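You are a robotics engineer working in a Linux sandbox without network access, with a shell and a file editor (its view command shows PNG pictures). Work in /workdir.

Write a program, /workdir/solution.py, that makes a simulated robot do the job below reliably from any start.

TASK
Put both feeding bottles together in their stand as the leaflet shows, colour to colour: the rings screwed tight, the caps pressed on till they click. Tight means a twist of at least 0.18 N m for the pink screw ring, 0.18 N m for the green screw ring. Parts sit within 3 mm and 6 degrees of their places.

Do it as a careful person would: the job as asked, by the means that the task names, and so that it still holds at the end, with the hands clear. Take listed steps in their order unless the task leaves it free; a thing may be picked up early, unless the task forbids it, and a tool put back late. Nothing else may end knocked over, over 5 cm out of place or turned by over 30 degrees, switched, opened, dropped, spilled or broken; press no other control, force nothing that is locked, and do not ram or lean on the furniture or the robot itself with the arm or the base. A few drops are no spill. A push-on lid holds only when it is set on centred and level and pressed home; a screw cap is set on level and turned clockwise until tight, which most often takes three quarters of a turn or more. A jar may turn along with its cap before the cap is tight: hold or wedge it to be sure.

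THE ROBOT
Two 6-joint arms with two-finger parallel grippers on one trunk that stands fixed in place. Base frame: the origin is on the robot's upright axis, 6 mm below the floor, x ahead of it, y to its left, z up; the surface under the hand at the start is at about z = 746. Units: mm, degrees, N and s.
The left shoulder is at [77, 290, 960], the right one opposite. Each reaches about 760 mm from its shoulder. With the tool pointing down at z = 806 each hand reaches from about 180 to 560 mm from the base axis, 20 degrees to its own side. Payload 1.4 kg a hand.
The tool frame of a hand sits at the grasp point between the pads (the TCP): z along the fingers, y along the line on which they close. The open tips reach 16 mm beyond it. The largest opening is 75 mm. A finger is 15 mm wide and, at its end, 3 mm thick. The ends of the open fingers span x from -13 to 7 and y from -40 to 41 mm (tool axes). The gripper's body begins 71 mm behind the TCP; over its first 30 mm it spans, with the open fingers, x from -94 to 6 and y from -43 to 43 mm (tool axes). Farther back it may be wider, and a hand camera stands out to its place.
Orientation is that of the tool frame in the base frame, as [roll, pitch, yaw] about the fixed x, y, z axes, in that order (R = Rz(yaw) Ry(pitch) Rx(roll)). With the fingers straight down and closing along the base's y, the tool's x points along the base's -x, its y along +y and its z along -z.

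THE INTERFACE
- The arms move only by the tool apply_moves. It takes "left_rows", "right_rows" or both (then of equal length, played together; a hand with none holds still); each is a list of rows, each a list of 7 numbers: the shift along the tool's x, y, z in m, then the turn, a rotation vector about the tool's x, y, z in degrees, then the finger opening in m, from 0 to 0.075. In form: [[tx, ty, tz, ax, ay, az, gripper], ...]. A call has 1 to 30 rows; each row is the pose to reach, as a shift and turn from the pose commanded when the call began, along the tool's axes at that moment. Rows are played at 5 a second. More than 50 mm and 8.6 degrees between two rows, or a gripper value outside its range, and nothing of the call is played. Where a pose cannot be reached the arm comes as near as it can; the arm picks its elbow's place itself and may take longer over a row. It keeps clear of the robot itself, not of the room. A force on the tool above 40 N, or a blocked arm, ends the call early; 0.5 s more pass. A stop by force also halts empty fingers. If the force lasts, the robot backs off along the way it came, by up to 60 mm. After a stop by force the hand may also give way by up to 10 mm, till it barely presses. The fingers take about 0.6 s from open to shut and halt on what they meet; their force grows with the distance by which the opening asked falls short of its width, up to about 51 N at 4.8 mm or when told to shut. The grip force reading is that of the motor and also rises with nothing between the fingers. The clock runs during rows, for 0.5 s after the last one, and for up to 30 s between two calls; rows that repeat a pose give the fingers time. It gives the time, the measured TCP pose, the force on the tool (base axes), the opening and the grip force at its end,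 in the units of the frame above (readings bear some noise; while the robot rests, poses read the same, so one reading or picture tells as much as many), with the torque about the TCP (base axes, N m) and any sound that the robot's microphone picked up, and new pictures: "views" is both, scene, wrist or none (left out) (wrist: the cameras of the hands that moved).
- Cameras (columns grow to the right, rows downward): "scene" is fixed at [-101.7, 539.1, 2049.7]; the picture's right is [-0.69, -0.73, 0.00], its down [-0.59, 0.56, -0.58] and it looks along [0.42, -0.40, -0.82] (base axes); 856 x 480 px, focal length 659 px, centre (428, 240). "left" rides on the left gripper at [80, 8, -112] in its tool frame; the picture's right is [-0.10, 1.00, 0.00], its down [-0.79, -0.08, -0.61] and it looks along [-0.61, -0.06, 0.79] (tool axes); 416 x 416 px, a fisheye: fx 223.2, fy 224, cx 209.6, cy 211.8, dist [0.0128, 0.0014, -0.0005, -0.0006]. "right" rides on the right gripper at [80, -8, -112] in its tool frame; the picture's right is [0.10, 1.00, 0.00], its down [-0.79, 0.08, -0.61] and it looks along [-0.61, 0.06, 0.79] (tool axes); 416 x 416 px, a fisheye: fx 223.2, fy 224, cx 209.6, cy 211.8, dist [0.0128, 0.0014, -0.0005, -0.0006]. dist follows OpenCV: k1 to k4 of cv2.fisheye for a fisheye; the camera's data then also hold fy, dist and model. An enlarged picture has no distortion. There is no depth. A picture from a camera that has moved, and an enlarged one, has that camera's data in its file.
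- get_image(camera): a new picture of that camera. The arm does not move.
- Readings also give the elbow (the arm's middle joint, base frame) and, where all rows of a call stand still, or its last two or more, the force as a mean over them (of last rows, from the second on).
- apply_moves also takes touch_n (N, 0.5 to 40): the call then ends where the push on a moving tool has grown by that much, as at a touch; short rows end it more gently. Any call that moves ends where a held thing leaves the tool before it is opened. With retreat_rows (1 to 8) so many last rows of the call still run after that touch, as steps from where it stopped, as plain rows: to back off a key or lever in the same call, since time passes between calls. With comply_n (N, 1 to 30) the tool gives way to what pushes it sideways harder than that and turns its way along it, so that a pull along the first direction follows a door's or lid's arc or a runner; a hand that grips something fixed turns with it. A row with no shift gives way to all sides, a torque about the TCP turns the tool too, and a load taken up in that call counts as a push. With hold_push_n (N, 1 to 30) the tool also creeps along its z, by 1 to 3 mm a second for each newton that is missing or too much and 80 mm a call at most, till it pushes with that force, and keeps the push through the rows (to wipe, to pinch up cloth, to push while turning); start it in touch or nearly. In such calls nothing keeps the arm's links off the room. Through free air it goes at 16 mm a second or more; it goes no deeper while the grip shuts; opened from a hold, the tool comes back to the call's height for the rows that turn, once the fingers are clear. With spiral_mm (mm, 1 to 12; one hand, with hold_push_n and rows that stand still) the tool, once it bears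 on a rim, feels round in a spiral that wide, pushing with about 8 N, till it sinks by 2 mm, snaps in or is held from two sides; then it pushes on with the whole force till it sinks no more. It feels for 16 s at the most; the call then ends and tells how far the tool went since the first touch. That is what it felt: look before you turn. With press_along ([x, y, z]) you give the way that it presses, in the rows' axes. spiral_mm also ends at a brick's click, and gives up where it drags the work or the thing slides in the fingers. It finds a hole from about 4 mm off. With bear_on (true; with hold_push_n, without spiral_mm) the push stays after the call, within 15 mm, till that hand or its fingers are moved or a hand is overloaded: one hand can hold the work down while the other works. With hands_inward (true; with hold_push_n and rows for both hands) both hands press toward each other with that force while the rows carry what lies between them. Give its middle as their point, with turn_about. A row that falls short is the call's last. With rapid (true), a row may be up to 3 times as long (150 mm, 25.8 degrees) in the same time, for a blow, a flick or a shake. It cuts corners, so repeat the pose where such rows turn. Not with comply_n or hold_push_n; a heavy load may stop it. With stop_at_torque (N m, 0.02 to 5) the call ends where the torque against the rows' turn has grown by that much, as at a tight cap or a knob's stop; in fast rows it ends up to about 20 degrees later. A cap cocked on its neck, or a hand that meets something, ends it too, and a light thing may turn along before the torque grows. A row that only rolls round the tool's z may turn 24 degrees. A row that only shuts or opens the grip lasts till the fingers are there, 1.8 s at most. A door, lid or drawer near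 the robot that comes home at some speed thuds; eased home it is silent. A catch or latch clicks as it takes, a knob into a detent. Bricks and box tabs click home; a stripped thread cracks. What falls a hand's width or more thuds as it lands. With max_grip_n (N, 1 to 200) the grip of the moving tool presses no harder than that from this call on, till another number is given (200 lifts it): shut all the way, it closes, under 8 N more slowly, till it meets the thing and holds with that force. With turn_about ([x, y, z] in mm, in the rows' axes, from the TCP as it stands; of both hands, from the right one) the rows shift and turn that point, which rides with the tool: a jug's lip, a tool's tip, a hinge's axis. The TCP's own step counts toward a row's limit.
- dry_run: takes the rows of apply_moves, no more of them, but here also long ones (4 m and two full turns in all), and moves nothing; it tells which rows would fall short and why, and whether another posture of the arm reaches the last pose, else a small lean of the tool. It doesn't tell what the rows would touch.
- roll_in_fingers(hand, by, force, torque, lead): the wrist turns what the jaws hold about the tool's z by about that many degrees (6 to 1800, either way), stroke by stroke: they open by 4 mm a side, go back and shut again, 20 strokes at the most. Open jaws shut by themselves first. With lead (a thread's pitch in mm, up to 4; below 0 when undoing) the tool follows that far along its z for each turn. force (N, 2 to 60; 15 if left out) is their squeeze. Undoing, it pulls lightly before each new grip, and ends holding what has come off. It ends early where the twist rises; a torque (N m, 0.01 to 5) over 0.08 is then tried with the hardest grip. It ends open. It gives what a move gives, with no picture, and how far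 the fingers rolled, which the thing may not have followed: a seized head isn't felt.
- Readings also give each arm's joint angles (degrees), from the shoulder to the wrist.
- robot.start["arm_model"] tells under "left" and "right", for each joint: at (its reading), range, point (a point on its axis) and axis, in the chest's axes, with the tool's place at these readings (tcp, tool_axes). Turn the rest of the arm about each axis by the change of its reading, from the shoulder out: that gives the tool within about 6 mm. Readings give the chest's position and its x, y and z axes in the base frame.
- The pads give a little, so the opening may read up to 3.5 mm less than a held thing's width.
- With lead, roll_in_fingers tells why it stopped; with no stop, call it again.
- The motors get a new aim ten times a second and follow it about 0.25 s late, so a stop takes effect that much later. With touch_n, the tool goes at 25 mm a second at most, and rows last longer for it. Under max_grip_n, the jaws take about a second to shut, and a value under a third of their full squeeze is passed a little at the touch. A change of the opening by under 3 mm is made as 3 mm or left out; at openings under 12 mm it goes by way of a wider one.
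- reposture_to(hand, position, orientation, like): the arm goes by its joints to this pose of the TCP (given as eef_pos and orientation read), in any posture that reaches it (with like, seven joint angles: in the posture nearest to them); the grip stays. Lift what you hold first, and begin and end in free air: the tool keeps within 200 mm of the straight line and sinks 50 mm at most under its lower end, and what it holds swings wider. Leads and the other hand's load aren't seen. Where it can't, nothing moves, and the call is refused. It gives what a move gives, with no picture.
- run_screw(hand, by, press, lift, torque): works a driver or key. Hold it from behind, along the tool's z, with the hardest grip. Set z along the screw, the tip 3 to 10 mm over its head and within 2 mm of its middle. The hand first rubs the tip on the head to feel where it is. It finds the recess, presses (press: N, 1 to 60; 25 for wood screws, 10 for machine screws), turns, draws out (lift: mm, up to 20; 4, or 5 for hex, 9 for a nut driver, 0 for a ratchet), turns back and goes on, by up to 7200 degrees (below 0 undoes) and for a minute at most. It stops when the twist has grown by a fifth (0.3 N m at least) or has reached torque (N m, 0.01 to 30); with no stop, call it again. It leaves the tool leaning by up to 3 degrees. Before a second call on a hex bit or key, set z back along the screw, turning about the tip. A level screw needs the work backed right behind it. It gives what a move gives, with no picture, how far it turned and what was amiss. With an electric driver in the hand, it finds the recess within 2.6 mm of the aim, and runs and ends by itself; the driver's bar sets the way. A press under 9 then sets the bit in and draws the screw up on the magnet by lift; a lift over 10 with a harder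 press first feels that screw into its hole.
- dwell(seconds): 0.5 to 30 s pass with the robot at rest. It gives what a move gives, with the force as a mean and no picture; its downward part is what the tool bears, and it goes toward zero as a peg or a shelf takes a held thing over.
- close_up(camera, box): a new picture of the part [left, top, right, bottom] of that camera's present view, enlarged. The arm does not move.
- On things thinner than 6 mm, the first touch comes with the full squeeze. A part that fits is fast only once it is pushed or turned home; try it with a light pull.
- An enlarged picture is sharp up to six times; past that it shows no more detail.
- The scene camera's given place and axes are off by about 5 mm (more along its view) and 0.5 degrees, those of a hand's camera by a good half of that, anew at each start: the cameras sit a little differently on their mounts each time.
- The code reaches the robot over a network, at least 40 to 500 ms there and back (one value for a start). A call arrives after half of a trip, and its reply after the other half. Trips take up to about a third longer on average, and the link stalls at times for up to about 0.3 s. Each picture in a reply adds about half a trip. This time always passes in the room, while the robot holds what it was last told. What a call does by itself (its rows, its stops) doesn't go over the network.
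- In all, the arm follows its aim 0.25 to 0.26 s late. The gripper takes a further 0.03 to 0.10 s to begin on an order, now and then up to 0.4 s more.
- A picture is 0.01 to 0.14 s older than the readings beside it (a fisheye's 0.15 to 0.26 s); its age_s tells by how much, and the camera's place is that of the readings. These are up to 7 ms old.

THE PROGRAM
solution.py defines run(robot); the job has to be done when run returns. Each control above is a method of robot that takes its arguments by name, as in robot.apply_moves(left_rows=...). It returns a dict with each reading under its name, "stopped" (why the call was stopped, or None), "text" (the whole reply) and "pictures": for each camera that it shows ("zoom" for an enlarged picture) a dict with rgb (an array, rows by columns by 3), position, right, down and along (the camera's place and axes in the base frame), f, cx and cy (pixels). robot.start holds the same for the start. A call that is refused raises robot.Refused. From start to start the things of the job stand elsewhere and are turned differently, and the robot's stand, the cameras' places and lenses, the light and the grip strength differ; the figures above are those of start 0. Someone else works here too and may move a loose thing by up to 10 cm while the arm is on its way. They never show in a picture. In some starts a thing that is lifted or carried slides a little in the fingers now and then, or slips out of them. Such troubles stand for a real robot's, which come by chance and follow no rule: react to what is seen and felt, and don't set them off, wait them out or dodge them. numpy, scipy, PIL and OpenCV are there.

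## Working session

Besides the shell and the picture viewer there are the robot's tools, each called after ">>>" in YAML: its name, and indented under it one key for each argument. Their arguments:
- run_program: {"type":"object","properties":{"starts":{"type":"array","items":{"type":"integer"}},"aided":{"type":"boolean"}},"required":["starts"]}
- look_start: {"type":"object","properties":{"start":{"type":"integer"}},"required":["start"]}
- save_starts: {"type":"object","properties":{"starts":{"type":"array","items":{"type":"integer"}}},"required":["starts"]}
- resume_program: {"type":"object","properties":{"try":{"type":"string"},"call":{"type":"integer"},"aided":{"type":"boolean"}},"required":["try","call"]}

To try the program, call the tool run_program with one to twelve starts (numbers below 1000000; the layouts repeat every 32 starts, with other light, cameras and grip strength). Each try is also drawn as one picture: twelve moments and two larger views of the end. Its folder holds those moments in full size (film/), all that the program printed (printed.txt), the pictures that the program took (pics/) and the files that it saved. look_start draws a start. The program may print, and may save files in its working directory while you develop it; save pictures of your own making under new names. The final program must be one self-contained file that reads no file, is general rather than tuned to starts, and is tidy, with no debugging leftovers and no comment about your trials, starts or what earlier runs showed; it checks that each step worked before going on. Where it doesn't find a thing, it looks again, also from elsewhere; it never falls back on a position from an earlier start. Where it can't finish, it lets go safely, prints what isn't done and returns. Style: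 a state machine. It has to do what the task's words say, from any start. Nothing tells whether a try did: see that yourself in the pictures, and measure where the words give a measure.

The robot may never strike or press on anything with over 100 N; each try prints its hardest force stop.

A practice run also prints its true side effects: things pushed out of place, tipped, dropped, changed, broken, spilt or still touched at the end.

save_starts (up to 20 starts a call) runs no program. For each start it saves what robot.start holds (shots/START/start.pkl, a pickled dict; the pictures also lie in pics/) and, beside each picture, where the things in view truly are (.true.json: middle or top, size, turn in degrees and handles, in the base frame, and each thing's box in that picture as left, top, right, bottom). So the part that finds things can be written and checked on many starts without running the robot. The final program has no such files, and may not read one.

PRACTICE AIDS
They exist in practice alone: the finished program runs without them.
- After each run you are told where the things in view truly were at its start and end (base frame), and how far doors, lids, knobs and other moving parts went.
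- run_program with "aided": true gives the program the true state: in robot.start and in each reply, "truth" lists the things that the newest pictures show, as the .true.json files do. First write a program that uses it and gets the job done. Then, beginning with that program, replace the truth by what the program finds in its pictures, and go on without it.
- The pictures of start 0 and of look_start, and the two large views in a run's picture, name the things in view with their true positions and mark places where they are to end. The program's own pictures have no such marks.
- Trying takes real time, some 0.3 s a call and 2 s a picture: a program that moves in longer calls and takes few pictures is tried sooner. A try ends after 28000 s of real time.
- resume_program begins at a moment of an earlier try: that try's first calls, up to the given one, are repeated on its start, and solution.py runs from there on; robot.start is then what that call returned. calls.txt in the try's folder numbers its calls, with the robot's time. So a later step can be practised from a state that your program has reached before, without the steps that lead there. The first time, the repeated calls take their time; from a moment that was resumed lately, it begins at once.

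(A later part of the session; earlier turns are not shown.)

```bash
cd /workdir && cat src/50_arm.py; cat tools/replay1021.py
```

```text
# ---------------------------------------------------------------- moving an arm

class Trouble(Exception):
    """A step did not work as planned."""


class Arm(ArmModel):
    """Moves a soft arm with friction: each joint is commanded ahead of where it is to be."""
    # How far each joint trails its command (degrees): by dry friction, and by friction and droop per N m of weight.
    DRY_FRICTION = np.array([0.43, 0.37, 0.6, 1.17, 0.98, 0.82])
    LOAD_FRICTION = np.array([0, 0.128, 0.066, 0.15, 0.6, 0])
    DROOP = np.array([0, 0.026, 0.04, 0.2, 0.2, 0])
    STIFFNESS = np.radians([80, 80, 80, 10, 10, 10])
    SWEEP = np.array([7.0, 7.0, 6.0, 4.5, 4.0, 3.5])
    ERROR_WEIGHTS = np.array([1, 1, 0.45, 0.5, 0.5, 0.3])
    STICTION = np.array([[0.08, 0.35, 0.1, 0.3, 0.08, 0.05], [0.07, 0.05, -0.15, 0, 0.1, 0.05]])

    def __init__(self, name, body):
        super().__init__(name)
        self.body = body
        self.stiction = self.STICTION.copy()
        self.read(body.robot.start)
        self.command, self.gap, self.in_step = self.readings, WIDE_OPEN, True
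        self.width, self.way_out = 0.0, None

    def read(self, reply):
        joints = reply[f"{self.name}_joint angles"]
        readings = np.array([-self.side * joints[0], joints[1], joints[3] - 90, joints[4] - 90,
                             self.side * (joints[5] - 90), self.side * joints[6]])
        rotation = Rotation.from_euler("xyz", reply[f"{self.name}_orientation"], degrees=True).as_matrix()
        miss = step_between(self.shoulder @ tool_frame(readings), pose(rotation, reply[f"{self.name}_eef_pos"]))
        slopes = jacobian(readings)
        readings = readings + np.linalg.solve(slopes.T @ slopes + 2 * np.eye(6), slopes.T @ miss)
        self.ways = np.clip(self.ways + (readings - self.readings) / 0.12, -1, 1)
        self.readings, self.torques, self.reply = readings, weight_torques(readings), reply
        self.opening = reply[f"{self.name}_grip_width"]
        self.wrench = np.r_[reply[f"{self.name}_wrist_force"], reply[f"{self.name}_torque"]]
        self.nudge(0)

    def play(self, commands, rest=1, **options):
        """Plays joint commands as rows, in as many calls as it takes."""
        steps = []
        for start, end in itertools.pairwise([self.command, *np.clip(commands, LOWEST, HIGHEST)]):
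            step = step_between(tool_frame(start), tool_frame(end))
            steps.extend(np.linspace(start, end, int(max(norm(step[:3]) / 45, norm(step[3:]) / 8)) + 2)[1:])
        steps += steps[-1:] * rest
        while steps:
            moves = inverse(tool_frame(self.command)) @ tool_frame(np.array(steps[:30]))
            rows = [np.r_[move[:3, 3] / 1000, turn_of(move), self.gap / 1000].tolist() for move in moves]
            rows = list(itertools.takewhile(lambda row: norm(row[3:6]) < 165, rows))
            reply = self.body.call("apply_moves", **{f"{self.name}_rows": rows}, **options)
            self.command, steps = steps[len(rows) - 1], steps[len(rows):]
            if reply["stopped"]:
                for arm in self.body.arms:
                    arm.command = arm.readings
                raise Trouble(reply["stopped"])
            if "out of reach" in reply["text"]:
                self.command, self.in_step = self.readings, False
                raise Trouble(f"the {self.name} arm fell short")

    def get_in_step(self):
        """Makes the commanded pose known again after rows that fell short."""
        if not self.in_step:
            try:
                self.body.call("reposture_to", hand=self.name, position=self.reply[f"{self.name}_eef_pos"],
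                               orientation=self.reply[f"{self.name}_orientation"],
                               like=self.reply[f"{self.name}_joint angles"])
            except Trouble:
                return
            self.command, self.in_step = self.readings, True

    def lag(self, readings):
        """How far ahead each joint has to be commanded to bear its weight, and how much more to get it moving."""
        torques = weight_torques(readings)
        return -self.DROOP * torques, self.DRY_FRICTION + self.LOAD_FRICTION * abs(torques)

    def follow(self, path, push=0.0, **options):
        """Goes through true joint angles, one set a row, while the tool pushes down with that force."""
        ways, commands = np.zeros(6), []
        for start, end in itertools.pairwise([self.readings] + [self.readings_for(angles) for angles in path]):
            ways += np.minimum(abs(end - start) / 0.1, 1) * (np.sign(end - start) - ways)
            droop, friction = self.lag(end)
            pushing = joint_torques(end + self.errors[self.OFFSETS], np.r_[-push * Z, 0, 0, 0]) / self.STIFFNESS
            commands.append(end + droop + ways * friction + pushing)
        self.play(commands, **options)

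    def travel(self, waypoints, pace=30):
        """Goes by way of sets of true joint angles, gently at both ends."""
        points, self.stiction = np.array([self.angles, *waypoints]), (self.stiction + self.STICTION) / 2
        lengths = np.r_[0, np.cumsum(norm(np.diff(points, axis=0) * self.SWEEP, axis=1))]
        count = int(lengths[-1] / pace) + 3
        gone = np.cumsum(np.minimum(np.minimum(np.arange(count), np.arange(count)[::-1]) + 0.7, 3))
        self.follow(np.array([np.interp(gone / gone[-1] * lengths[-1], lengths, joint)
                              for joint in points.T]).T, rest=2)

    def line(self, *targets, pace=12):
        """Takes the tool straight from pose to pose, by about pace mm a row."""
        path = []
        for start, end in itertools.pairwise([self.tool, *targets]):
            step = step_between(start, end)
            count = int(max(norm(step[:3]) / pace, norm(step[3:]) / 4)) + 2
            path += [nudged(start, step * share) for share in np.linspace(0, 1, count)[1:]]
        self.follow(self.angles_for(np.array(path)), rest=2)

    def settle(self, target, tolerance=1.0, point=np.zeros(3), tries=10):
        """Jogs the joints that help most till the tool, judged at a point in its frame, is at the target."""
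        goal, joints, misses = self.angles_for(target), np.arange(6), []
        for _ in range(tries):
            slopes = self.ERROR_WEIGHTS[:, None] * (lever(self.tool[:3, :3] @ point) @ jacobian(self.angles))
            error, effects = slopes @ (goal - self.angles), (slopes ** 2).sum(axis=0)
            misses.append(norm(error))
            if misses[-1] < tolerance or (len(misses) > 4 and np.ptp(misses[-4:]) < 0.1 * misses[-1]):
                return
            jogs, before, (droop, friction) = [], self.readings, self.lag(self.readings)
            for chosen in list(itertools.product((0, 1), repeat=6))[1:]:
                used = slopes * chosen
                jog = np.linalg.solve(used.T @ used + np.diag(0.02 * effects), used.T @ error)
                jogs.append((norm(used @ jog - error) ** 2
                             + effects * chosen @ (0.02 * jog ** 2 + (0.05 * friction) ** 2), jog))
            jog = min(jogs, key=lambda option: option[0])[1]
            ways, rising = np.sign(jog), np.int32(jog > 0)
            calm = before + droop + jog + 0.3 * ways * friction
            peak = before + droop + jog + ways * (friction + self.stiction[rising, joints])
            self.play([calm, peak, peak, calm], rest=0)
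            learnt = self.stiction[rising, joints] + 0.7 * ways * (jog - self.readings + before)
            self.stiction[rising, joints] = np.clip(learnt, -0.7 * friction, friction)
            tolerance *= 1.06

    def relax(self):
        """Stops pushing on whatever the tool touches."""
        for _ in range(3):
            droop, friction = self.lag(self.readings)
            if np.any(abs(self.command - self.readings - droop) > 0.7 * friction):
                self.play(np.linspace(self.command, self.readings + droop, 3)[1:], rest=0)

    def shut(self, force):
        self.gap = 0.0
        self.play([self.command], max_grip_n=force)
        self.width = self.opening

    def holds(self):
        """Whether the fingers are still about as far apart as when they shut on something."""
        return self.gap == 0 and self.opening > max(0.5 * self.width, 3)

    def take(self, thing):
        """Makes a thing the load; the pads have centred it and brought its axis into their plane."""
        hold = inverse(self.tool) @ thing.pose
        axis = unit(hold[:3, 2] * [1, 0, 1])
        origin = apply(about(PAD, swing(hold[:3, 2], axis)), hold[:3, 3])
        self.load, self.hold = thing, pose(np.c_[np.cross(Y, axis), Y, axis], origin * [1, 0, 1])
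        thing.become(HELD)
        self.nudge(0)

    def open(self, gap):
        self.relax()
        self.gap, self.load = gap, None
        self.play([self.command], rest=0)

    def back_out(self):
        """Goes back the way it came to something."""
        way_out, self.way_out = self.way_out, None
        if way_out is not None:
            self.line(way_out)


class Body:
    """The robot with its two arms."""

    def __init__(self, robot):
        self.robot = robot
        self.arms = [Arm(name, self) for name in SIDES]
        self.sounds = []

    def call(self, control, **arguments):
        try:
            reply = getattr(self.robot, control)(**arguments)
        except self.robot.Refused as refusal:
            raise Trouble(f"{control} was refused: {refusal}") from refusal
        if "left_eef_pos" in reply:
            for arm in self.arms:
                arm.read(reply)
        self.sounds += [line for line in reply["text"].splitlines() if line.startswith("heard")]
        return reply


import sys,json;sys.path.insert(0,'/workdir/tools');from st import *
np.set_printoptions(suppress=True,precision=1)
fs=sorted(glob.glob('/workdir/runs/055_start1021/st/*_ALIGN'))
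for f in fs:
    j=load(f[14:])
    if j.move.arm.load.kind=='tube': break
arm=j.move.arm; print(f, arm.name, j.move.support, arm.opening)
lens=j.eyes.lenses[arm]
def view(n):
    s=json.load(open(f'/workdir/runs/053_start1021/pics/{n}.json')); s['rgb']=cv2.imread(f'/workdir/runs/053_start1021/pics/{n}.png')[...,::-1].copy()
    cam=pose(Rotation.from_matrix(np.c_[s['right'],s['down'],s['along']]).as_matrix(),s['position'])
    arm.readings=joint_angles(inverse(arm.shoulder)@cam@inverse(lens.mount)); arm.torques=weight_torques(arm.readings); arm.nudge(0)
    return View(s,arm,lens.table_tint)
old=Eyes.fit
def fit(self,v,t,g,*a):
    r=old(self,v,t,g,*a); print(f'  sup {r.support:.2f} seen {r.seen:.2f} merit {r.merit:.2f} filled {r.filled:.2f}', step_between(t.pose@shift(101*Z),r.pose@shift(101*Z))); return r
Eyes.fit=fit
v=view('135_zoom'); green=j.world.bottles[1]
want=raised(arm.load.seat_on(green),116); arm.load.pose=want; arm.take(arm.load)
for n in ('135_zoom','135_zoom','137_zoom'):
    v=view(n); h=arm.load.pose; print(n, j.eyes.find_in_hand(v,*([] if len(sys.argv)<2 or n!='137_zoom' else [eval(sys.argv[1])])), step_between(h@shift(101*Z),arm.load.pose@shift(101*Z)))
```

```bash
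cd /workdir && cat dev/hooks.py; cat dev/x_stop.py; cat dev/build.sh; cat tools/st.py; ls tools dev; grep -n -A22 "^class Squashed" src/20_shapes.py
```

```text
# ======== development hooks
import os, pickle, time, sys
np.set_printoptions(suppress=True, precision=1, linewidth=220)
START = int(os.getcwd().split('start')[-1].split('_')[0])
class DEV: calls = 0; truth = None; log = open('log.txt', 'w'); moved = set(); aided = False; watch = False; verbose = False
def note(*a): print(DEV.calls, *a, file=DEV.log, flush=True)
def wrap(cls, name):
    def deco(f):
        old = getattr(cls, name); setattr(cls, name, lambda *a, **k: f(old, *a, **k))
    return deco
@wrap(Body, 'call')
def _(old, self, control, **k):
    DEV.calls += 1
    if control == 'apply_moves' and DEV.aided and DEV.watch: k['views'] = 'wrist'
    r = old(self, control, **k)
    if 'truth' in r: DEV.truth = r['truth']['things'] if isinstance(r['truth'], dict) else r['truth']
    ex = [l for l in r['text'].split('\n') if not l.startswith(('left_', 'right_', 'time_s', 'chest', 'left joints allow', 'right joints allow', 'picture', 'stops so far'))]
    if ex and control not in ('close_up', 'get_image'): note('   !!', control, [e[:200] for e in ex])
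    return r
def true_error(thing, frame):
    c = apply(frame, thing.shape.middle); ts = [t for t in (DEV.truth or []) if t['name'].endswith(thing.kind) and (thing.colour not in ('pink', 'green') or thing.colour in t['name'])]
    if not ts: return ''
    t = min(ts, key=lambda t: norm(t['centre'] - c)); return f"err {c - t['centre']} tilt {angle_between(frame[:3, 2], Z):.0f}/{t['tilt']}"
@wrap(Eyes, '_view')
def _(old, self, arm, shot):
    v = old(self, arm, shot); v.number = DEV.calls; v.drawn = cv2.resize(shot['rgb'][..., ::-1], None, fx=1.5, fy=1.5); v.lines = 0; save_view(v); v.shot = {k: x for k, x in shot.items() if k != 'rgb'}; cv2.imwrite(f'v/{v.number:04d}.png', shot['rgb']); return v
def save_view(v): os.makedirs('v', exist_ok=True); cv2.imwrite(f'v/{v.number:04d}.jpg', v.drawn)
def draw_fit(v, thing, fit):
    if not hasattr(fit, 'trace') or getattr(fit, 'drawn', 0): return
    fit.drawn = 1; _, px, ok = fit.trace
    for u, a in zip(px, ok): cv2.circle(v.drawn, tuple(np.int32(((u + .5) * 1.5 - .5) * 16)), 12, (0, 255, 255) if a == 1 else (255, 255, 0) if a else (0, 0, 255), -1, 16, 4)
    v.lines += 1; cv2.putText(v.drawn, f'{thing} {fit.support:.2f} {fit.seen:.2f}', (4, 620 - 16 * v.lines), 0, .5, (255, 255, 0)); save_view(v)
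@wrap(Eyes, 'fit')
def _(old, self, view, thing, *a, **k):
    TRACES.clear(); f = old(self, view, thing, *a, **k)
    if TRACES: f.trace = TRACES[0]
    return f
@wrap(Eyes, 'measure')
def _(old, self, view, thing, *a, **k):
    f = old(self, view, thing, *a, **k)
    if not f.good and (f.seen > .6 or view.fisheye is None): note('   miss', thing, f'{f.support:.2f} {f.seen:.2f}'); draw_fit(view, thing, f)
    return f
@wrap(Eyes, '_fit_new')
def _(old, self, view, thing, tilt, guess, slack):
    f = old(self, view, thing, tilt, guess, slack)
    if view.fisheye is None and f.support > .6: note('     cand', thing, tilt, f'{f.support:.2f} {f.detail:.2f} {f.seen:.2f}')
    return f
@wrap(Belief, 'correct')
def _(old, self, slopes, miss, weight):
    DEV.surprise = miss @ np.linalg.solve(np.eye(6) + weight @ self.doubt_about(slopes), weight) @ miss
    return old(self, slopes, miss, weight)
@wrap(Eyes, 'learn')
def _(old, self, view, thing, fit):
    old(self, view, thing, fit); draw_fit(view, thing, fit)
    if view.fisheye is None or DEV.surprise > 12 or thing.kind == 'leaflet': note('   saw', view.arm.name[0], thing, f'{fit.support:.2f} {fit.seen:.2f} s{DEV.surprise:.0f}', thing.middle, true_error(thing, thing.pose))
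@wrap(Thing, 'become')
def _(old, self, state):
    if state == LOST and self.state != HELD: note('   LOST', self)
    old(self, state)
@wrap(World, 'lay')
def _(old, self, thing, frame, tilt, *a): note('   FOUND', thing, tilt); old(self, thing, frame, tilt, *a)
def report(world):
    for arm in world.arms: note(arm.name, np.array2string(np.delete(arm.errors, np.r_[12:18]), precision=2))
    note('table', round(world.table.height, 1))
    for t in world.things: note(' ', t, t.state, *((t.middle, true_error(t, t.pose)) if t.pose is not None else ()))

import zlib, io
def off(a, b): return step_between(b, a)
@wrap(Arm, 'settle')
def _(old, self, target, *a, **k):
    e, n = off(self.tool, target), DEV.calls; old(self, target, *a, **k); note('   settle', e, '->', off(self.tool, target), DEV.calls - n)
@wrap(Arm, 'line')
def _(old, self, *a, **k): old(self, *a, **k); note('   line', off(self.tool, a[-1]), 'F', self.wrench[:3], self.opening)
@wrap(Arm, 'shut')
def _(old, self, *a): old(self, *a); note('   shut', self.opening)
@wrap(Arm, 'follow')
def _(old, self, path, *a, **k):
    old(self, path, *a, **k)
    if DEV.state in (State.TIGHTEN, State.PRESS, State.SCREW):
        o = DEV.job.world.other(self)
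        note('   follow', off(self.tool, self.base @ tool_frame(path[-1])), 'lead', self.command - self.readings, 'W', self.wrench * [1, 1, 1, 10, 10, 10], *((o.wrench * [1, 1, 1, 10, 10, 10], o.command - o.readings) if DEV.state == State.TIGHTEN else ()))
@wrap(Eyes, 'find_in_hand')
def _(old, self, view):
    arm = view.arm; h = arm.hold; DEV.fits = []; r = old(self, view); f = max(DEV.fits, key=lambda f: f.merit); draw_fit(view, arm.load, f)
    P = shift(apply(inverse(h), PAD))
    note('   in hand', r, arm.load, f'{f.support:.2f} {f.seen:.2f}', [f is g for g in DEV.fits].index(True), off(arm.hold @ P, h @ P), true_error(arm.load, arm.load.pose) if DEV.aided else ''); return r
@wrap(Eyes, 'find_at')
def _(old, self, view, thing, frame):
    DEV.fits = []; r = old(self, view, thing, frame)
    if not r: draw_fit(view, thing, DEV.fits[0])
    P = shift(thing.part.holds[0] * Z if thing.kind in PARTS else 0 * Z)
    note('   find_at', r, thing, [f'{f.support:.2f} {f.seen:.2f}' for f in DEV.fits[:2]], off(thing.pose @ P, frame @ P)); return r
DEV.fits = []; DEV.state = None
@wrap(Eyes, 'fit')
def _(old, self, *a, **k): f = old(self, *a, **k); DEV.fits = DEV.fits[-40:] + [f]; return f
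DEV.cases = open('cases.pkl', 'wb')
@wrap(Eyes, 'fit')
def _(old, self, view, thing, guess, doubt, shape=None):
    f = old(self, view, thing, guess, doubt, shape); w = self.world; fr = sys._getframe(); names = []
    while fr: names.append(fr.f_code.co_name); fr = fr.f_back
    pickle.dump(dict(n=view.number, shot=view.shot, place=view.place, tint=view.table_tint, i=w.things.index(thing), guess=guess, doubt=doubt, share=shape and shape.factors[1], why=[n for n in names if n not in ('_', '<lambda>', '<genexpr>')][:3],
                     things=[(t.pose, t.state) for t in w.things], arms=[(a.base, a.angles, a.opening) for a in w.arms], fit=(f.pose, f.support, f.seen)), DEV.cases); DEV.cases.flush(); return f
DEV.moves = open('moves.pkl', 'wb')
@wrap(Arm, 'play')
def _(old, self, commands, *a, **k):
    fr = sys._getframe(); names = []
    while fr: names.append(fr.f_code.co_name); fr = fr.f_back
    d = dict(arm=self.name, why=[n for n in names if n not in ('_', '<lambda>')][:3], c0=self.command, r0=self.readings, commands=np.array(commands), t0=self.reply['time_s'], stiction=np.copy(self.stiction))
    old(self, commands, *a, **k)
    pickle.dump(dict(d, n=DEV.calls, c1=self.command, r1=self.readings, wrench=self.wrench, opening=self.opening, t1=self.reply['time_s'], load=self.load and self.load.kind), DEV.moves); DEV.moves.flush()
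class Pk(pickle.Pickler):
    def persistent_id(s, o):
        if o is DEV.robot: return ('robot',)
        if isinstance(o, type) and globals().get(o.__name__) is o and o.__module__ == Job.__module__: return ('cls', o.__name__)
        if isinstance(o, np.ndarray) and o.size > 100000: return ('img', o.shape)
class Unpk(pickle.Unpickler):
    def persistent_load(s, p): return DEV.robot if p[0] == 'robot' else globals()[p[1]] if p[0] == 'cls' else np.zeros(p[1], np.float32)
_print = print
def print(*a, **k):
    if 'file' not in k:
        note('PRINT', *a); a = (DEV.calls,) + a
        if sys.exc_info()[0] not in (None, Trouble): import traceback; note(traceback.format_exc()); a += ('CRASH',)
    _print(*a, **k)
@wrap(Job, 'step')
def _(old, self, state):
    os.makedirs('st', exist_ok=True); b = io.BytesIO(); Pk(b).dump((self, state, DEV.calls)); open(f'st/{DEV.calls:04d}_{state.name}', 'wb').write(zlib.compress(b.getvalue(), 1))
    DEV.state, m = state, self.move
    extra = (m.arm.name, m.thing, 'to', m.support or m.rest[:3, 3], f'cost {m.cost:.0f} alpha {np.degrees(np.arctan2(-m.grip[2, 0], -m.grip[2, 2])):.0f} h {apply(m.grip, PAD)[2]:.0f}', m.arm.angles_for(m.thing.pose @ m.grip).round(), f'turned {m.thing.turned:.0f} proud {m.thing.proud:.1f}' * (m.thing.state == SEATED)) if state == State.PICK else ()
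    note(state.name, *extra); return old(self, state)
def run(robot):
    DEV.robot = robot; DEV.aided = 'truth' in robot.start
    if robot.start['time_s'] > 0:
        import glob
        job, state, DEV.calls = Unpk(io.BytesIO(zlib.decompress(open(glob.glob('/workdir/runs/' + open('/workdir/dev/resume.txt').read().strip())[0], 'rb').read()))).load()
    else: job, state = Job(robot), State.SURVEY
    DEV.job = job
    job.state = state
    try: job.run()
    except Exception as e:
        import traceback; note(traceback.format_exc()); _print('CRASH', repr(e)[:200])
    finally: report(job.world); note('cpu', time.process_time())
DEV.first = None
@wrap(Job, 'choose')
def _(old, self):
    self.world.note_seated(); n = sum(t.state == SEATED or (t.kind == 'bottle' and self.world.stands(t)) for t in self.world.parts)
    DEV.first = DEV.first or (n, DEV.calls)
    return State.DONE if n > DEV.first[0] or DEV.calls > DEV.first[1] + 130 else old(self)
cd /workdir; cat src/*.py dev/hooks.py $2 > solution.py; python3 -m py_compile solution.py; [ -n "$1" ] && echo "$1" > dev/resume.txt; true
import sys,glob,zlib,io,pickle;sys.path.insert(0,'/workdir/tools');import lib;S=lib.load();from sol import *
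import sol
np.set_printoptions(suppress=True,precision=1,linewidth=200)
class Unpk(pickle.Unpickler):
    def persistent_load(s,p): return None if p[0]=='robot' else getattr(sol,p[1]) if p[0]=='cls' else np.zeros(p[1],np.float32)
def load(pat): return Unpk(io.BytesIO(zlib.decompress(open(glob.glob('/workdir/runs/'+pat)[0],'rb').read()))).load()[0]
dev:
build.sh
final.sh
final_053.py
final_056.py
hooks.py
resume.txt
x_drop.py
x_roll.py
x_roll2.py
x_stop.py

tools:
__pycache__
ba0.py
ba1.py
ba2.py
ba3.py
bias.py
calls.py
campose.py
colstat.py
dplot.py
ed.py
ends.py
fing.py
flip.py
jan.py
k0.py
lay.py
layouts.py
layplot.py
lead.py
lead2.py
lead3.py
lead4.py
lead5.py
lg.sh
lib.py
lowstat.py
mont.py
mv.py
neg.py
pics.py
plan0.py
planall.sh
plot.py
pr.sh
probe.py
prof2.py
proffit.py
replay.py
replay1021.py
rolllog.sh
rollmap.py
sh.sh
show.py
st.py
tight.py
trace.py
variants.py
113:class Squashed:
114-    """A soft shape that the fingers have narrowed along its y axis."""
115-
116-    def __init__(self, shape, share):
117-        self.shape, self.factors = shape, np.array([1, share, 1])
118-        self.middle, self.size = shape.middle, shape.size
119-
120-    def outline(self, eye, colour, spacing):
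121-        edges = self.shape.outline(eye / self.factors, colour, spacing)
122-        return Outline(edges.points * self.factors, edges.tangents * self.factors, edges.outward, edges.colours)
123-
124-
125-class Convex:
126-    """The convex solid round some corners."""
127-    rests = (0,)
128-
129-    def __init__(self, corners):
130-        self.corners = np.array(corners, float)
131-        self.hull = ConvexHull(self.corners)
132-        self.planes = np.unique(np.round(self.hull.equations, 4), axis=0)
133-        self.middle = (self.corners.min(axis=0) + self.corners.max(axis=0)) / 2
134-        self.size = norm(self.corners - self.middle, axis=1).max()
135-        self.pieces = self.painted = self.corners[None]
```

```bash
cd /workdir && cat src/80_planner.py
```

```text
# ---------------------------------------------------------------- planning

RISE, CLEAR = 60, 45
SPIN_STEP = 10
SPINS = spin(Z, np.arange(0, 360, SPIN_STEP))


def grips_at(height, angles):
    """Tool poses in a part's frame: the pads on its axis at that height, the fingers at these angles to the axis."""
    return shift(height * Z) @ spin(Y, 180 - np.asarray(angles)) @ shift(-PAD)


FOOT_GRIP = grips_at(16, 90) @ shift(19 * Z)


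def runs_of(good):
    """For each spin, how far the tool can go on clockwise through good ones."""
    later = np.stack([np.roll(good, count, axis=-1) for count in range(len(SPINS))])
    return SPIN_STEP * (np.cumprod(later, axis=0).sum(axis=0) - 1)


def for_strokes(costs):
    """The costs of spins as the beginnings of screwing strokes."""
    runs = runs_of(costs < costs.min(axis=-1, keepdims=True) + 5)
    return np.where(runs > 0, 0.8 * costs.min(axis=-1, keepdims=True) + 0.2 * costs + 600 / np.maximum(runs, 1), np.inf)


@dataclass
class Move:
    """An arm takes a thing with a grip (the tool's pose in its frame), for a support or for a rest on the table."""
    cost: float
    arm: Arm
    thing: Thing
    grip: np.ndarray
    support: Thing = None
    rest: np.ndarray = None
    drags: np.ndarray = None  # how the hand is drawn over a thing that it only rolls, and on till it is off it


class Planner:
    """Chooses grips, places and ways that the arms can reach with room to spare."""
    LIMIT_MARGINS = np.array([3, 3, 4, 4, 4, 4])
    LIMIT_SCALES = np.array([8, 8, 12, 8, 8, 8])
    LEAST_GAP, TRAVEL_GAP = 3, 28
    REGRIP_COST = 5
    TIPPED = 104  # the tilt from which a thing that stood on its head falls on its side
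    SIGHT_LINE = np.linspace((76, 0, -92), (58, 0, -40), 3)

    def __init__(self, world):
        self.world = world
        self.random = np.random.default_rng(0)
        self.spots = np.zeros((0, 3))
        self.daring = 0

    def note_table(self):
        """The table surely reaches between the things on it. The nearest of them may be close to its edge."""
        seen = [thing.pose[:2, 3] for thing in self.world.things
                if thing.state == LOOSE and thing is not self.world.leaflet]
        if len(seen) > 2 and not len(self.spots):
            sides = np.vstack([ConvexHull(seen).equations, (-1, 0, np.min(seen, axis=0)[0] + 50)])
            grid = np.mgrid[150:800:20, -700:700:20, 1:2].reshape(3, -1).T
            self.spots = grid[(grid @ sides.T).max(axis=1) < 0] * [1, 1, 0]

    def strain(self, arm, tools, opening, away, ignored=(), laden=False, least=LEAST_GAP):
        """The cost of coming straight to each tool pose from that far away; infinite where it can't be done."""
        costs = np.full(tools.shape[:-2], np.inf)
        usable = tools[..., 2, 2] < 0.3
        tools, away = tools[usable], np.broadcast_to(away, usable.shape + (3,))[usable]
        angles = arm.angles_for(shift(np.array([0, 0.25, 0.6, 1])[:, None, None] * away) @ tools)
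        leeway = arm.leeway(angles).min(axis=0) - self.LIMIT_MARGINS
        reached = leeway.min(axis=1) > 0
        usable[usable] = reached
        if reached.any():
            gaps = self.world.gaps(arm, angles[:, reached].reshape(-1, 6), opening, ignored, laden)
            gaps = gaps.reshape(len(angles), reached.sum(), -1).min(axis=0) - least
            tilts = np.degrees(np.arccos(np.minimum(-tools[reached, 2, 2], 1)))
            sight = self.world.room(apply(tools[reached], self.SIGHT_LINE), ignored).min(axis=1)
            total = (4 * np.exp(-leeway[reached] / self.LIMIT_SCALES).sum(axis=1) + 8 * np.exp(-gaps / 4).sum(axis=1)
                     + 3 * np.exp(-np.maximum(sight, 0) / 8) + ((tilts - 15) / 35) ** 2)
            costs[usable] = np.where(gaps.min(axis=1) > 0, total, np.inf)
        return costs

    def _options(self, thing, frame, grips, away, ignored):
        """For each arm, grip and spin about its axis, the cost of handling a thing at a pose."""
        tools = frame @ SPINS @ grips[:, None]
        uneven = tools[..., 2, 1] ** 2 / (0.01 if abs(frame[2, 2]) < 0.5 else 0.1)
        costs = np.full((len(self.world.arms), *uneven.shape), np.inf)
        for cost, arm in zip(costs, self.world.arms):
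            cost[uneven < 15] = self.strain(arm, tools[uneven < 15], thing.part.opening, away,
                                            [*ignored, *self.world.arms])
        return costs + uneven

    def _grips(self, thing):
        """The ways to hold a thing in which nothing but the pads touches it, and their costs."""
        grips, costs = [], []
        for rank, height in enumerate(thing.part.holds):
            tools = grips_at(height, np.arange(-175, 180, 10) if thing.pose[2, 2] < 0.9 else np.arange(-40, 75, 5))
            balls = hand_balls(1, 2 * thing.shape.radius_at(height))
            gaps = np.min([member.shape.distance(apply(inverse(member.pose) @ thing.pose @ tools, balls[:, :3]))
                           - balls[:, 3] for member in thing.family], axis=0)
            free = (gaps[:, :ON_FINGERS].min(axis=1) > -2.5) & (gaps[:, ON_FINGERS:].min(axis=1) > 4)
            end_on = norm(apply(tools, CAMERA_BALLS[:1, :3])[:, 0, :2], axis=1) < 55
            grips, costs = [*grips, *tools[free]], [*costs, *(3 * rank + 8 * end_on[free])]
        return np.array(grips), np.array(costs)

    def rests(self, thing, as_it_is=False):
        """Some free poses on the table for a thing, in which it keeps still or else just keeps its tilt."""
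        tilts = [tilt for tilt in thing.shape.rests if tilt < 180]
        if as_it_is:
            tilts = [angle_between(thing.pose[:3, 2], Z)]
        elif abs(thing.pose[2, 2]) > 0.9:
            tilts = tilts[:1] if thing.pose[2, 2] > 0 else [self.TIPPED]
        if not len(self.spots):
            return np.zeros((0, 4, 4))
        spots = self.random.choice(self.spots, 1500) + self.world.table.height * Z
        poses = np.array([resting(thing.shape, tilt, 0) for tilt in tilts])
        frames = shift(spots) @ spin(Z, self.random.uniform(0, 360, len(spots))) @ self.random.choice(poses, len(spots))
        room = self.world.room(apply(frames, thing.shape.skin), thing.family).min(axis=1)
        return frames[room > 26][:40 if tilts == [0] else 150]

    def _takes(self, thing, grips):
        """For each arm and grip, the best tool pose in the thing's frame for taking it where it is, and its cost.

        Where that is hard, more spins are tried, and a thin stem is taken askew: the fingers turn it as they shut.
        """
        pads = shift(apply(grips, PAD[None])[:, 0])
        thin = np.array([thing.shape.radius_at(height) < 8 for height in pads[:, 2, 3]])
        best = np.full((len(self.world.arms), len(grips)), np.inf)
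        takes, phase, skews = np.broadcast_to(grips, best.shape + (4, 4)), 0, np.zeros(len(grips))
        for _ in range(30):
            varied = spin(Z, phase) @ pads @ spin(X, skews) @ np.linalg.inv(pads) @ grips
            costs = (self._options(thing, thing.pose, varied, self.way_up(thing), self.world.foreseen)
                     + (skews[:, None] / 25) ** 2)
            takes = np.where((costs.min(axis=2) < best)[..., None, None], SPINS[costs.argmin(axis=2)] @ varied, takes)
            best = np.minimum(best, costs.min(axis=2))
            if best.min() < 6:
                break
            phase, skews = self.random.uniform(0, SPIN_STEP), thin * self.random.uniform(-55, 55)
        return takes, best + self.daring * self.random.random(best.shape)

    def transfer(self, thing, support, direct=True):
        """The first move on the cheapest way of a thing to its support, which may lead by rests on the table."""
        grips, grip_costs = self._grips(thing)
        takes, start = self._takes(thing, grips)
        if np.isinf(start).all() and abs(thing.pose[2, 2]) < 0.5:
            return min((self._rolling(thing, arm) for arm in self.world.arms), key=lambda move: move.cost)
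        end = self._options(thing, thing.seat_on(support), grips, max(RISE, thing.part.hover) * Z, thing.family)
        end = (for_strokes(end) if thing.kind == "ring" else end).min(axis=2) + grip_costs
        end[:, apply(grips, PAD[None])[:, 0, 2] < thing.part.guide] = np.inf
        onward, rests = end[None], []
        if not direct or (start + end).min() > start.min() + end.min() + self.REGRIP_COST:
            rests = self.rests(thing)
            stops = np.reshape([self._options(thing, rest, grips, RISE * Z, thing.family).min(axis=2)
                                for rest in rests], (-1, *end.shape))
            for _ in range(3):
                values = (stops + onward.min(axis=0)).min(axis=(1, 2), keepdims=True) + self.REGRIP_COST
                onward = np.concatenate([end[None], stops + grip_costs + values])
        totals = start + onward
        totals[0] += 0 if direct else np.inf
        stop, arm, grip = np.unravel_index(np.argmin(totals), totals.shape)
        place = (None, rests[stop - 1]) if stop else (support, None)
        return Move(totals.min(), self.world.arms[arm], thing, takes[arm, grip], *place)

    def _rolling(self, thing, arm):
        """The move that lays the flat of the shut fingers on a lying thing and rolls its head toward the arm."""
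        def on_flat(across, back):
            return np.c_[across, sides * (5 - back / 4), FINGERTIP - back]

        def is_flat(across, back, margin):
            return (margin - back < across) & (across < 4 - margin) & (back > 4 + margin)

        height, axis, count = thing.part.holds[0], thing.pose[:3, 2] * [1, 1, 0], 12000
        top = apply(thing.pose, height * Z) + thing.shape.radius_at(height) * Z
        outward = top - arm.shoulder[:3, 3]
        way = unit(-np.cross(axis, Z) * np.sign(np.cross(axis, Z) @ outward) - 0.2 * axis)
        tilts, swings, across, back, lengths = self.random.uniform((62, -45, -45, 4, 6), (74, 45, 4, 45, 35),
                                                                   (count, 5)).T
        sides = self.random.choice((1, -1), count)
        frames = shift(top) @ spin(Z, heading(outward) + swings) @ spin(Y, 180 - tilts) @ spin(Z, 90 * sides)
        slides = lengths[:, None] * (way @ frames[:, :3, :3])
        first, last = (across, back), (across - slides[:, 0], back + slides[:, 2])
        tools = frames @ shift(-on_flat(*first))
        drags = (frames @ shift(-on_flat(*last)) - tools)[:, :3, 3] + np.outer(lengths, way)
        tools, drags, lengths = (values[is_flat(*first, 0) & is_flat(*last, 6)] for values in (tools, drags, lengths))
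        drags = np.array([drags, drags + 20 * way + 14 * Z])
        ignored = [thing, *self.world.arms, *self.world.foreseen]
        costs = 600 / lengths + sum(self.strain(arm, tools, 0, away, ignored) for away in (RISE * Z, *drags))
        best = np.argmin(costs)
        return Move(costs[best], arm, thing, inverse(thing.pose) @ tools[best], drags=drags[:, best])

    def rescue(self):
        """A move that brings a part out from where the bottles in their stand would shut it off, if there is one."""
        world = self.world
        bottles = [Thing(bottle.kind, bottle.colour, bottle.seat_on(world.stand)) for bottle in world.bottles]
        world.foreseen = bottles + [Thing("teat", "amber", raised(bottle.pose, PARTS["teat"].seat))
                                    for bottle in bottles]
        moves = []
        for thing in world.parts[len(bottles):]:
            if thing.state == LOOSE and not moves:
                grips = self._grips(thing)[0]
                now, later = (self._options(thing, thing.pose, grips, self.way_up(thing), ignored).min()
                              for ignored in (world.foreseen, world.bottles))
                if later >= now + self.REGRIP_COST:
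                    move = self.transfer(thing, bottles[thing.colour == "green"], direct=False)
                    moves = [move] if move.cost < np.inf else []
        world.foreseen = []
        return moves

    def regrip(self, rider, to_screw):
        """The move that takes hold of a part on its bottle."""
        grips, grip_costs = self._grips(rider)
        costs = self._options(rider, rider.pose, grips, self.way_up(rider), ())
        costs = ((for_strokes(costs) if to_screw else costs)
                 + (grip_costs + self.daring * self.random.random(costs.shape[:2]))[..., None])
        arm, grip, turned = np.unravel_index(np.argmin(costs), costs.shape)
        return Move(costs.min(), self.world.arms[arm], rider, SPINS[turned] @ grips[grip], rider.carrier)

    def placing(self, arm, frames, final):
        """Which of some poses is best for the load of an arm, and the best spin about its axis there."""
        thing, grips, index = arm.load, inverse(arm.hold)[None], self.world.arms.index(arm)
        rise = max(RISE, thing.part.hover) if final else RISE
        costs = np.reshape([self._options(thing, frame, grips, rise * Z, thing.family)[index]
                            for frame in frames], (-1, len(SPINS)))
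        if np.isinf(costs).all():
            raise Trouble(f"the {thing} cannot be put down as it is held")
        if final and thing.kind == "ring":
            costs = np.minimum(for_strokes(costs), costs + 99)
        choice, turned = np.unravel_index(np.argmin(costs), costs.shape)
        return frames[choice], SPINS[turned]

    def stroke(self, arm, frame, step):
        """Sets of joint angles that turn the tool clockwise about the axis of a frame, as far as it goes well."""
        def turned(angles):
            return frame @ spin(Z, -angles) @ inverse(frame) @ arm.tool

        costs = self.strain(arm, turned(np.arange(10, 250, 5)), arm.opening, CLEAR * Z,
                            [*arm.load.family, *self.world.arms])
        reach = 5 + 5 * np.cumprod(costs < costs.min() + 7).sum()
        return arm.angles_for(turned(np.arange(0, reach + 1, step)))

    def meeting(self, arm):
        """A pose for the bottle that an arm holds by its ring, and a grip on its foot for the other arm."""
        holder, count, level = self.world.other(arm), 200, self.world.table.height
        ignored = [*arm.load.family, *self.world.arms]
        frames = (shift(self.random.uniform((300, -220, level + 50), (580, 220, level + 220), (count, 3)))
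                  @ spin(X, self.random.uniform(-35, 35, count))
                  @ spin(Y, self.random.uniform(-25, 25, count)))[:, None] @ SPINS
        tools, clamps = frames @ inverse(arm.hold), frames @ FOOT_GRIP
        turning = self.strain(arm, tools, arm.opening, 0, ignored, laden=True, least=self.TRAVEL_GAP)
        holding = self.strain(holder, clamps, WIDE_OPEN, -RISE * clamps[..., :3, 2], ignored, least=self.TRAVEL_GAP)
        starts = for_strokes(turning)
        totals = starts.min(axis=1) + holding.min(axis=1) + (frames[:, 0, 2, 3] - level) / 150
        for i in np.argsort(totals)[:np.isfinite(totals).sum()]:
            start, side = np.argmin(starts[i]), np.argmin(holding[i])
            centres, radii = arm.balls(arm.angles_for(tools[i, np.isfinite(turning[i])]), arm.opening)
            others, sizes = holder.balls(holder.angles_for(clamps[i, side]), WIDE_OPEN)
            gaps = (norm(centres[:, :, None] - others, axis=3) - sizes).min(axis=(0, 2)) - radii
            if gaps[:ON_FINGERS].min() > 8 and gaps[ON_FINGERS:].min() > 24:
                return frames[i, start], inverse(frames[i, start]) @ clamps[i, side]
        raise Trouble("there is no room for the hands to meet")

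    def lookout(self, arm, mount, point):
        """Joint angles, different each time, at which the camera of an arm sees a point beyond the fingers."""
        angles = self.random.uniform((-80, -15, -45, -80, -40, -100), (80, 60, 30, -12, 40, 100), (400, 6))
        angles = angles[self.world.gaps(arm, angles, WIDE_OPEN).min(axis=1) > self.TRAVEL_GAP]
        tools = arm.base @ tool_frame(angles)
        cameras = tools @ mount
        sights = point - cameras[:, :3, 3]
        scores = (unit(sights) * (cameras @ spin(X, 20))[:, :3, 2]).sum(axis=1) - abs(norm(sights, axis=1) - 300) / 1000
        return angles[np.argmax(scores - 9 * (tools[:, 2, 3] < self.world.table.height + 190))]

    def way_up(self, thing):
        """The straight lift that frees a thing; close to the robot's shelf it slants away from that."""
        height = max(RISE, thing.part.hover) if thing.middle[2] > self.world.table.height + 66 else RISE
        return np.array([np.clip(215 - thing.middle[0], 0, 60), 0, height])

    def route(self, arm, goal):
        """Sets of joint angles by way of which an arm gets to a goal with room to spare."""
        for share in (1, 0.8, 0.6, 0.4):
            path = self._path(arm, goal, share * self.TRAVEL_GAP)
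            if path is not None:
                return path
        raise Trouble(f"there is no free way for the {arm.name} arm")

    def _path(self, arm, goal, gap):
        """The shortest way by random postures that keeps a gap from everything, or None."""
        ends = np.array([arm.angles, goal])

        def room(angles):
            return self.world.gaps(arm, angles, max(arm.opening, arm.gap), laden=bool(arm.load)).min(axis=1)

        def roomy(angles):
            wanted = (at_ends - 3 + 0.12 * cdist(angles * arm.SWEEP, ends * arm.SWEEP)).min(axis=1)
            return room(angles) > np.minimum(wanted, gap)

        at_ends = room(ends)
        shares = np.clip(self.random.uniform(-0.5, 1.5, (300, 1)), 0, 1)
        nodes = (ends[0] + shares * (ends[1] - ends[0])
                 + self.random.normal(size=(300, 6)) * self.random.uniform(1, 6, (300, 1)) ** 2)
        nodes = np.vstack([ends, nodes[roomy(nodes) & (arm.leeway(nodes) > self.LIMIT_MARGINS).all(axis=1)]])
        lengths, clear = cdist(nodes * arm.SWEEP, nodes * arm.SWEEP) + 40, set()
        for _ in range(600):
            before, path = dijkstra(lengths, indices=0, return_predecessors=True)[1], [1]
            while path[0] > 0:
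                path.insert(0, before[path[0]])
            if path[0] < 0:
                break
            for leg in sorted(set(itertools.pairwise(path)) - clear):
                if roomy(np.linspace(nodes[leg[0]], nodes[leg[1]], int(lengths[leg] / 14))).all():
                    clear.add(leg)
                else:
                    lengths[leg] = np.inf
            if clear.issuperset(itertools.pairwise(path)):
                return nodes[path[1:]]
        return None
```

```bash
cd /workdir && cat tools/lowstat.py | head -40; ls runs | sed 's/_start.*//' | uniq -c | tail -25 | tr '\n' ';'; echo; df -h /workdir | tail -1; nproc; f=runs/055_start1021/log.txt; n=$(grep -n "PICK.*teat" $f | head -1 | cut -d: -f1); sed -n "$n,$((n+34))p" $f | cut -c1-170
```

```text
import sys,glob,re
kind=sys.argv[1]
for d in sorted(sum((glob.glob(f'/workdir/runs/{r}_*/log.txt') for r in sys.argv[2:]),[])):
    L=open(d).read().split('\n');cur=None
    for i,l in enumerate(L):
        if ' PICK ' in l: cur=l
        if ' shut ' in l: w=l.split()[-1]
        if l.endswith(' LOWER') and cur and f' {kind} to' in cur:
            j=i+1;out=[]
            while 'CHOOSE' not in L[j] and 'ALIGN' not in L[j] and 'RECOVER' not in L[j]:
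                if 'settle' in L[j]: out.append(' '.join(re.findall(r'-?[\d.]+',L[j].split('->')[1])[:3]))
                if 'find_at' in L[j]: out.append('=> '+' '.join(re.findall(r'-?[\d.]+',L[j].split(']')[1])[:5]))
                j+=1
            print(d.split('/')[-2].replace('_start','s'),l.split()[0],'a'+re.search(r'alpha (\S+)',cur)[1],'w'+w,' | '.join(out),L[j].split()[1][:3].replace('CHO',''))
      1 026;      1 027;      3 028;      8 029;      8 030;      2 031;     12 032;      1 033;     12 034;     12 041;      2 042;      2 043;     12 044;      1 045;      1 046;     12 047;      1 048;      1 049;      1 050;      1 051;     12 052;     12 053;     12 054;      2 055;     12 056;
/dev/vda        252G   15G   68G  18% /
2
159 PICK left amber teat to pink bottle cost 2 alpha 20 h 16 [ -3.  44.   7. -65.  13.  41.] 
161    miss amber teat 0.00 1.00
162    miss amber teat 0.00 1.00
162    miss amber teat 0.00 1.00
162    LOST amber teat
163      cand amber teat 0 1.00 1.00 1.00
163    FOUND amber teat 0
163    saw l amber teat 1.00 1.00 s2 [548.6 232.8 751.9] err [-2.4  0.8 -0.1] tilt 0/0
163 CHOOSE
163 PICK left amber teat to pink bottle cost 1 alpha 25 h 16 [ -8.  49.   0. -72.   8.  17.] 
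165    saw l grey leaflet 0.96 0.57 s0 [715.1 103.1 864.3] err [ 3.1  2.1 -0.7] tilt 0/0
165    settle [ 0.3  3.3  0.4 -0.  -0.2  0.3] -> [ 0.3  3.3  0.4 -0.  -0.2  0.3] 0
166    saw l amber teat 1.00 1.00 s5 [548.2 232.2 751.9] err [-2.8  0.2 -0.1] tilt 0/0
167    line [ 0.7 -0.6 -0.8  0.  -0.1 -0.1] F [ 1.8 -0.1  2.7] 58.2
168    saw l amber teat 0.97 1.00 s1 [548.3 232.2 751.9] err [-2.7  0.2 -0.1] tilt 0/0
170    settle [ 0.9 -0.6  1.6 -0.  -0.1 -0.1] -> [ 0.3 -1.   0.3 -0.   0.1 -0.1] 2
171    shut 21.6
171 LIFT
172    line [ 0.   0.3 -1.9 -0.  -0.1  0. ] F [-1.2  0.6 -4.4] 21.6
172 CARRY
174    saw l grey leaflet 1.00 0.62 s0 [714.9 103.  864.5] err [ 2.9  2.  -0.5] tilt 0/0
175    in hand True amber teat 0.91 0.66 2 [-0.5  0.2  0.3  0.  -1.7  0. ] err [-1.4  0.7 -0.7] tilt 2/0
175    settle [ 0.9 -0.9 -0.2 -1.1 -1.6 -0.1] -> [ 0.9 -0.9 -0.2 -1.1 -1.6 -0.1] 0
175 ALIGN
176    line [-0.3 -0.2  1.7 -0.4 -0.3 -0. ] F [0.5 0.6 3.1] 21.6
177    saw l pink bottle 0.82 1.00 s5 [453.7  74.  803.4] err [-0.3  0.   0.4] tilt 0/0
177    in hand True amber teat 0.84 0.65 6 [-0.3  0.1 -0.2  0.1 -0.6 -0.1] err [-0.7  0.5  0.9] tilt 1/1
180    settle [-0.8  0.1  8.5 -0.7 -0.6  0.1] -> [ 0.5 -0.   1.  -0.2 -0.2 -0.2] 3
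180 LOWER
181    settle [ 0.5 -0.  10.  -0.2 -0.2 -0.2] -> [ 0.8 -0.5  2.1  0.   0.5  0. ] 1
181    settle [ 0.8 -0.5  2.1  0.   0.5  0. ] -> [ 0.8 -0.5  2.1  0.   0.5  0. ] 0
181 RELEASE
183    line [ 1.  -0.8 -1.7 -0.1 -0.2 -0. ] F [ 1.   1.3 -4.5] 57.7
183 CHECK
184    saw l pink bottle 0.81 1.00 s1 [453.6  73.3 803.4] err [-0.4 -0.7  0.4] tilt 0/0
```

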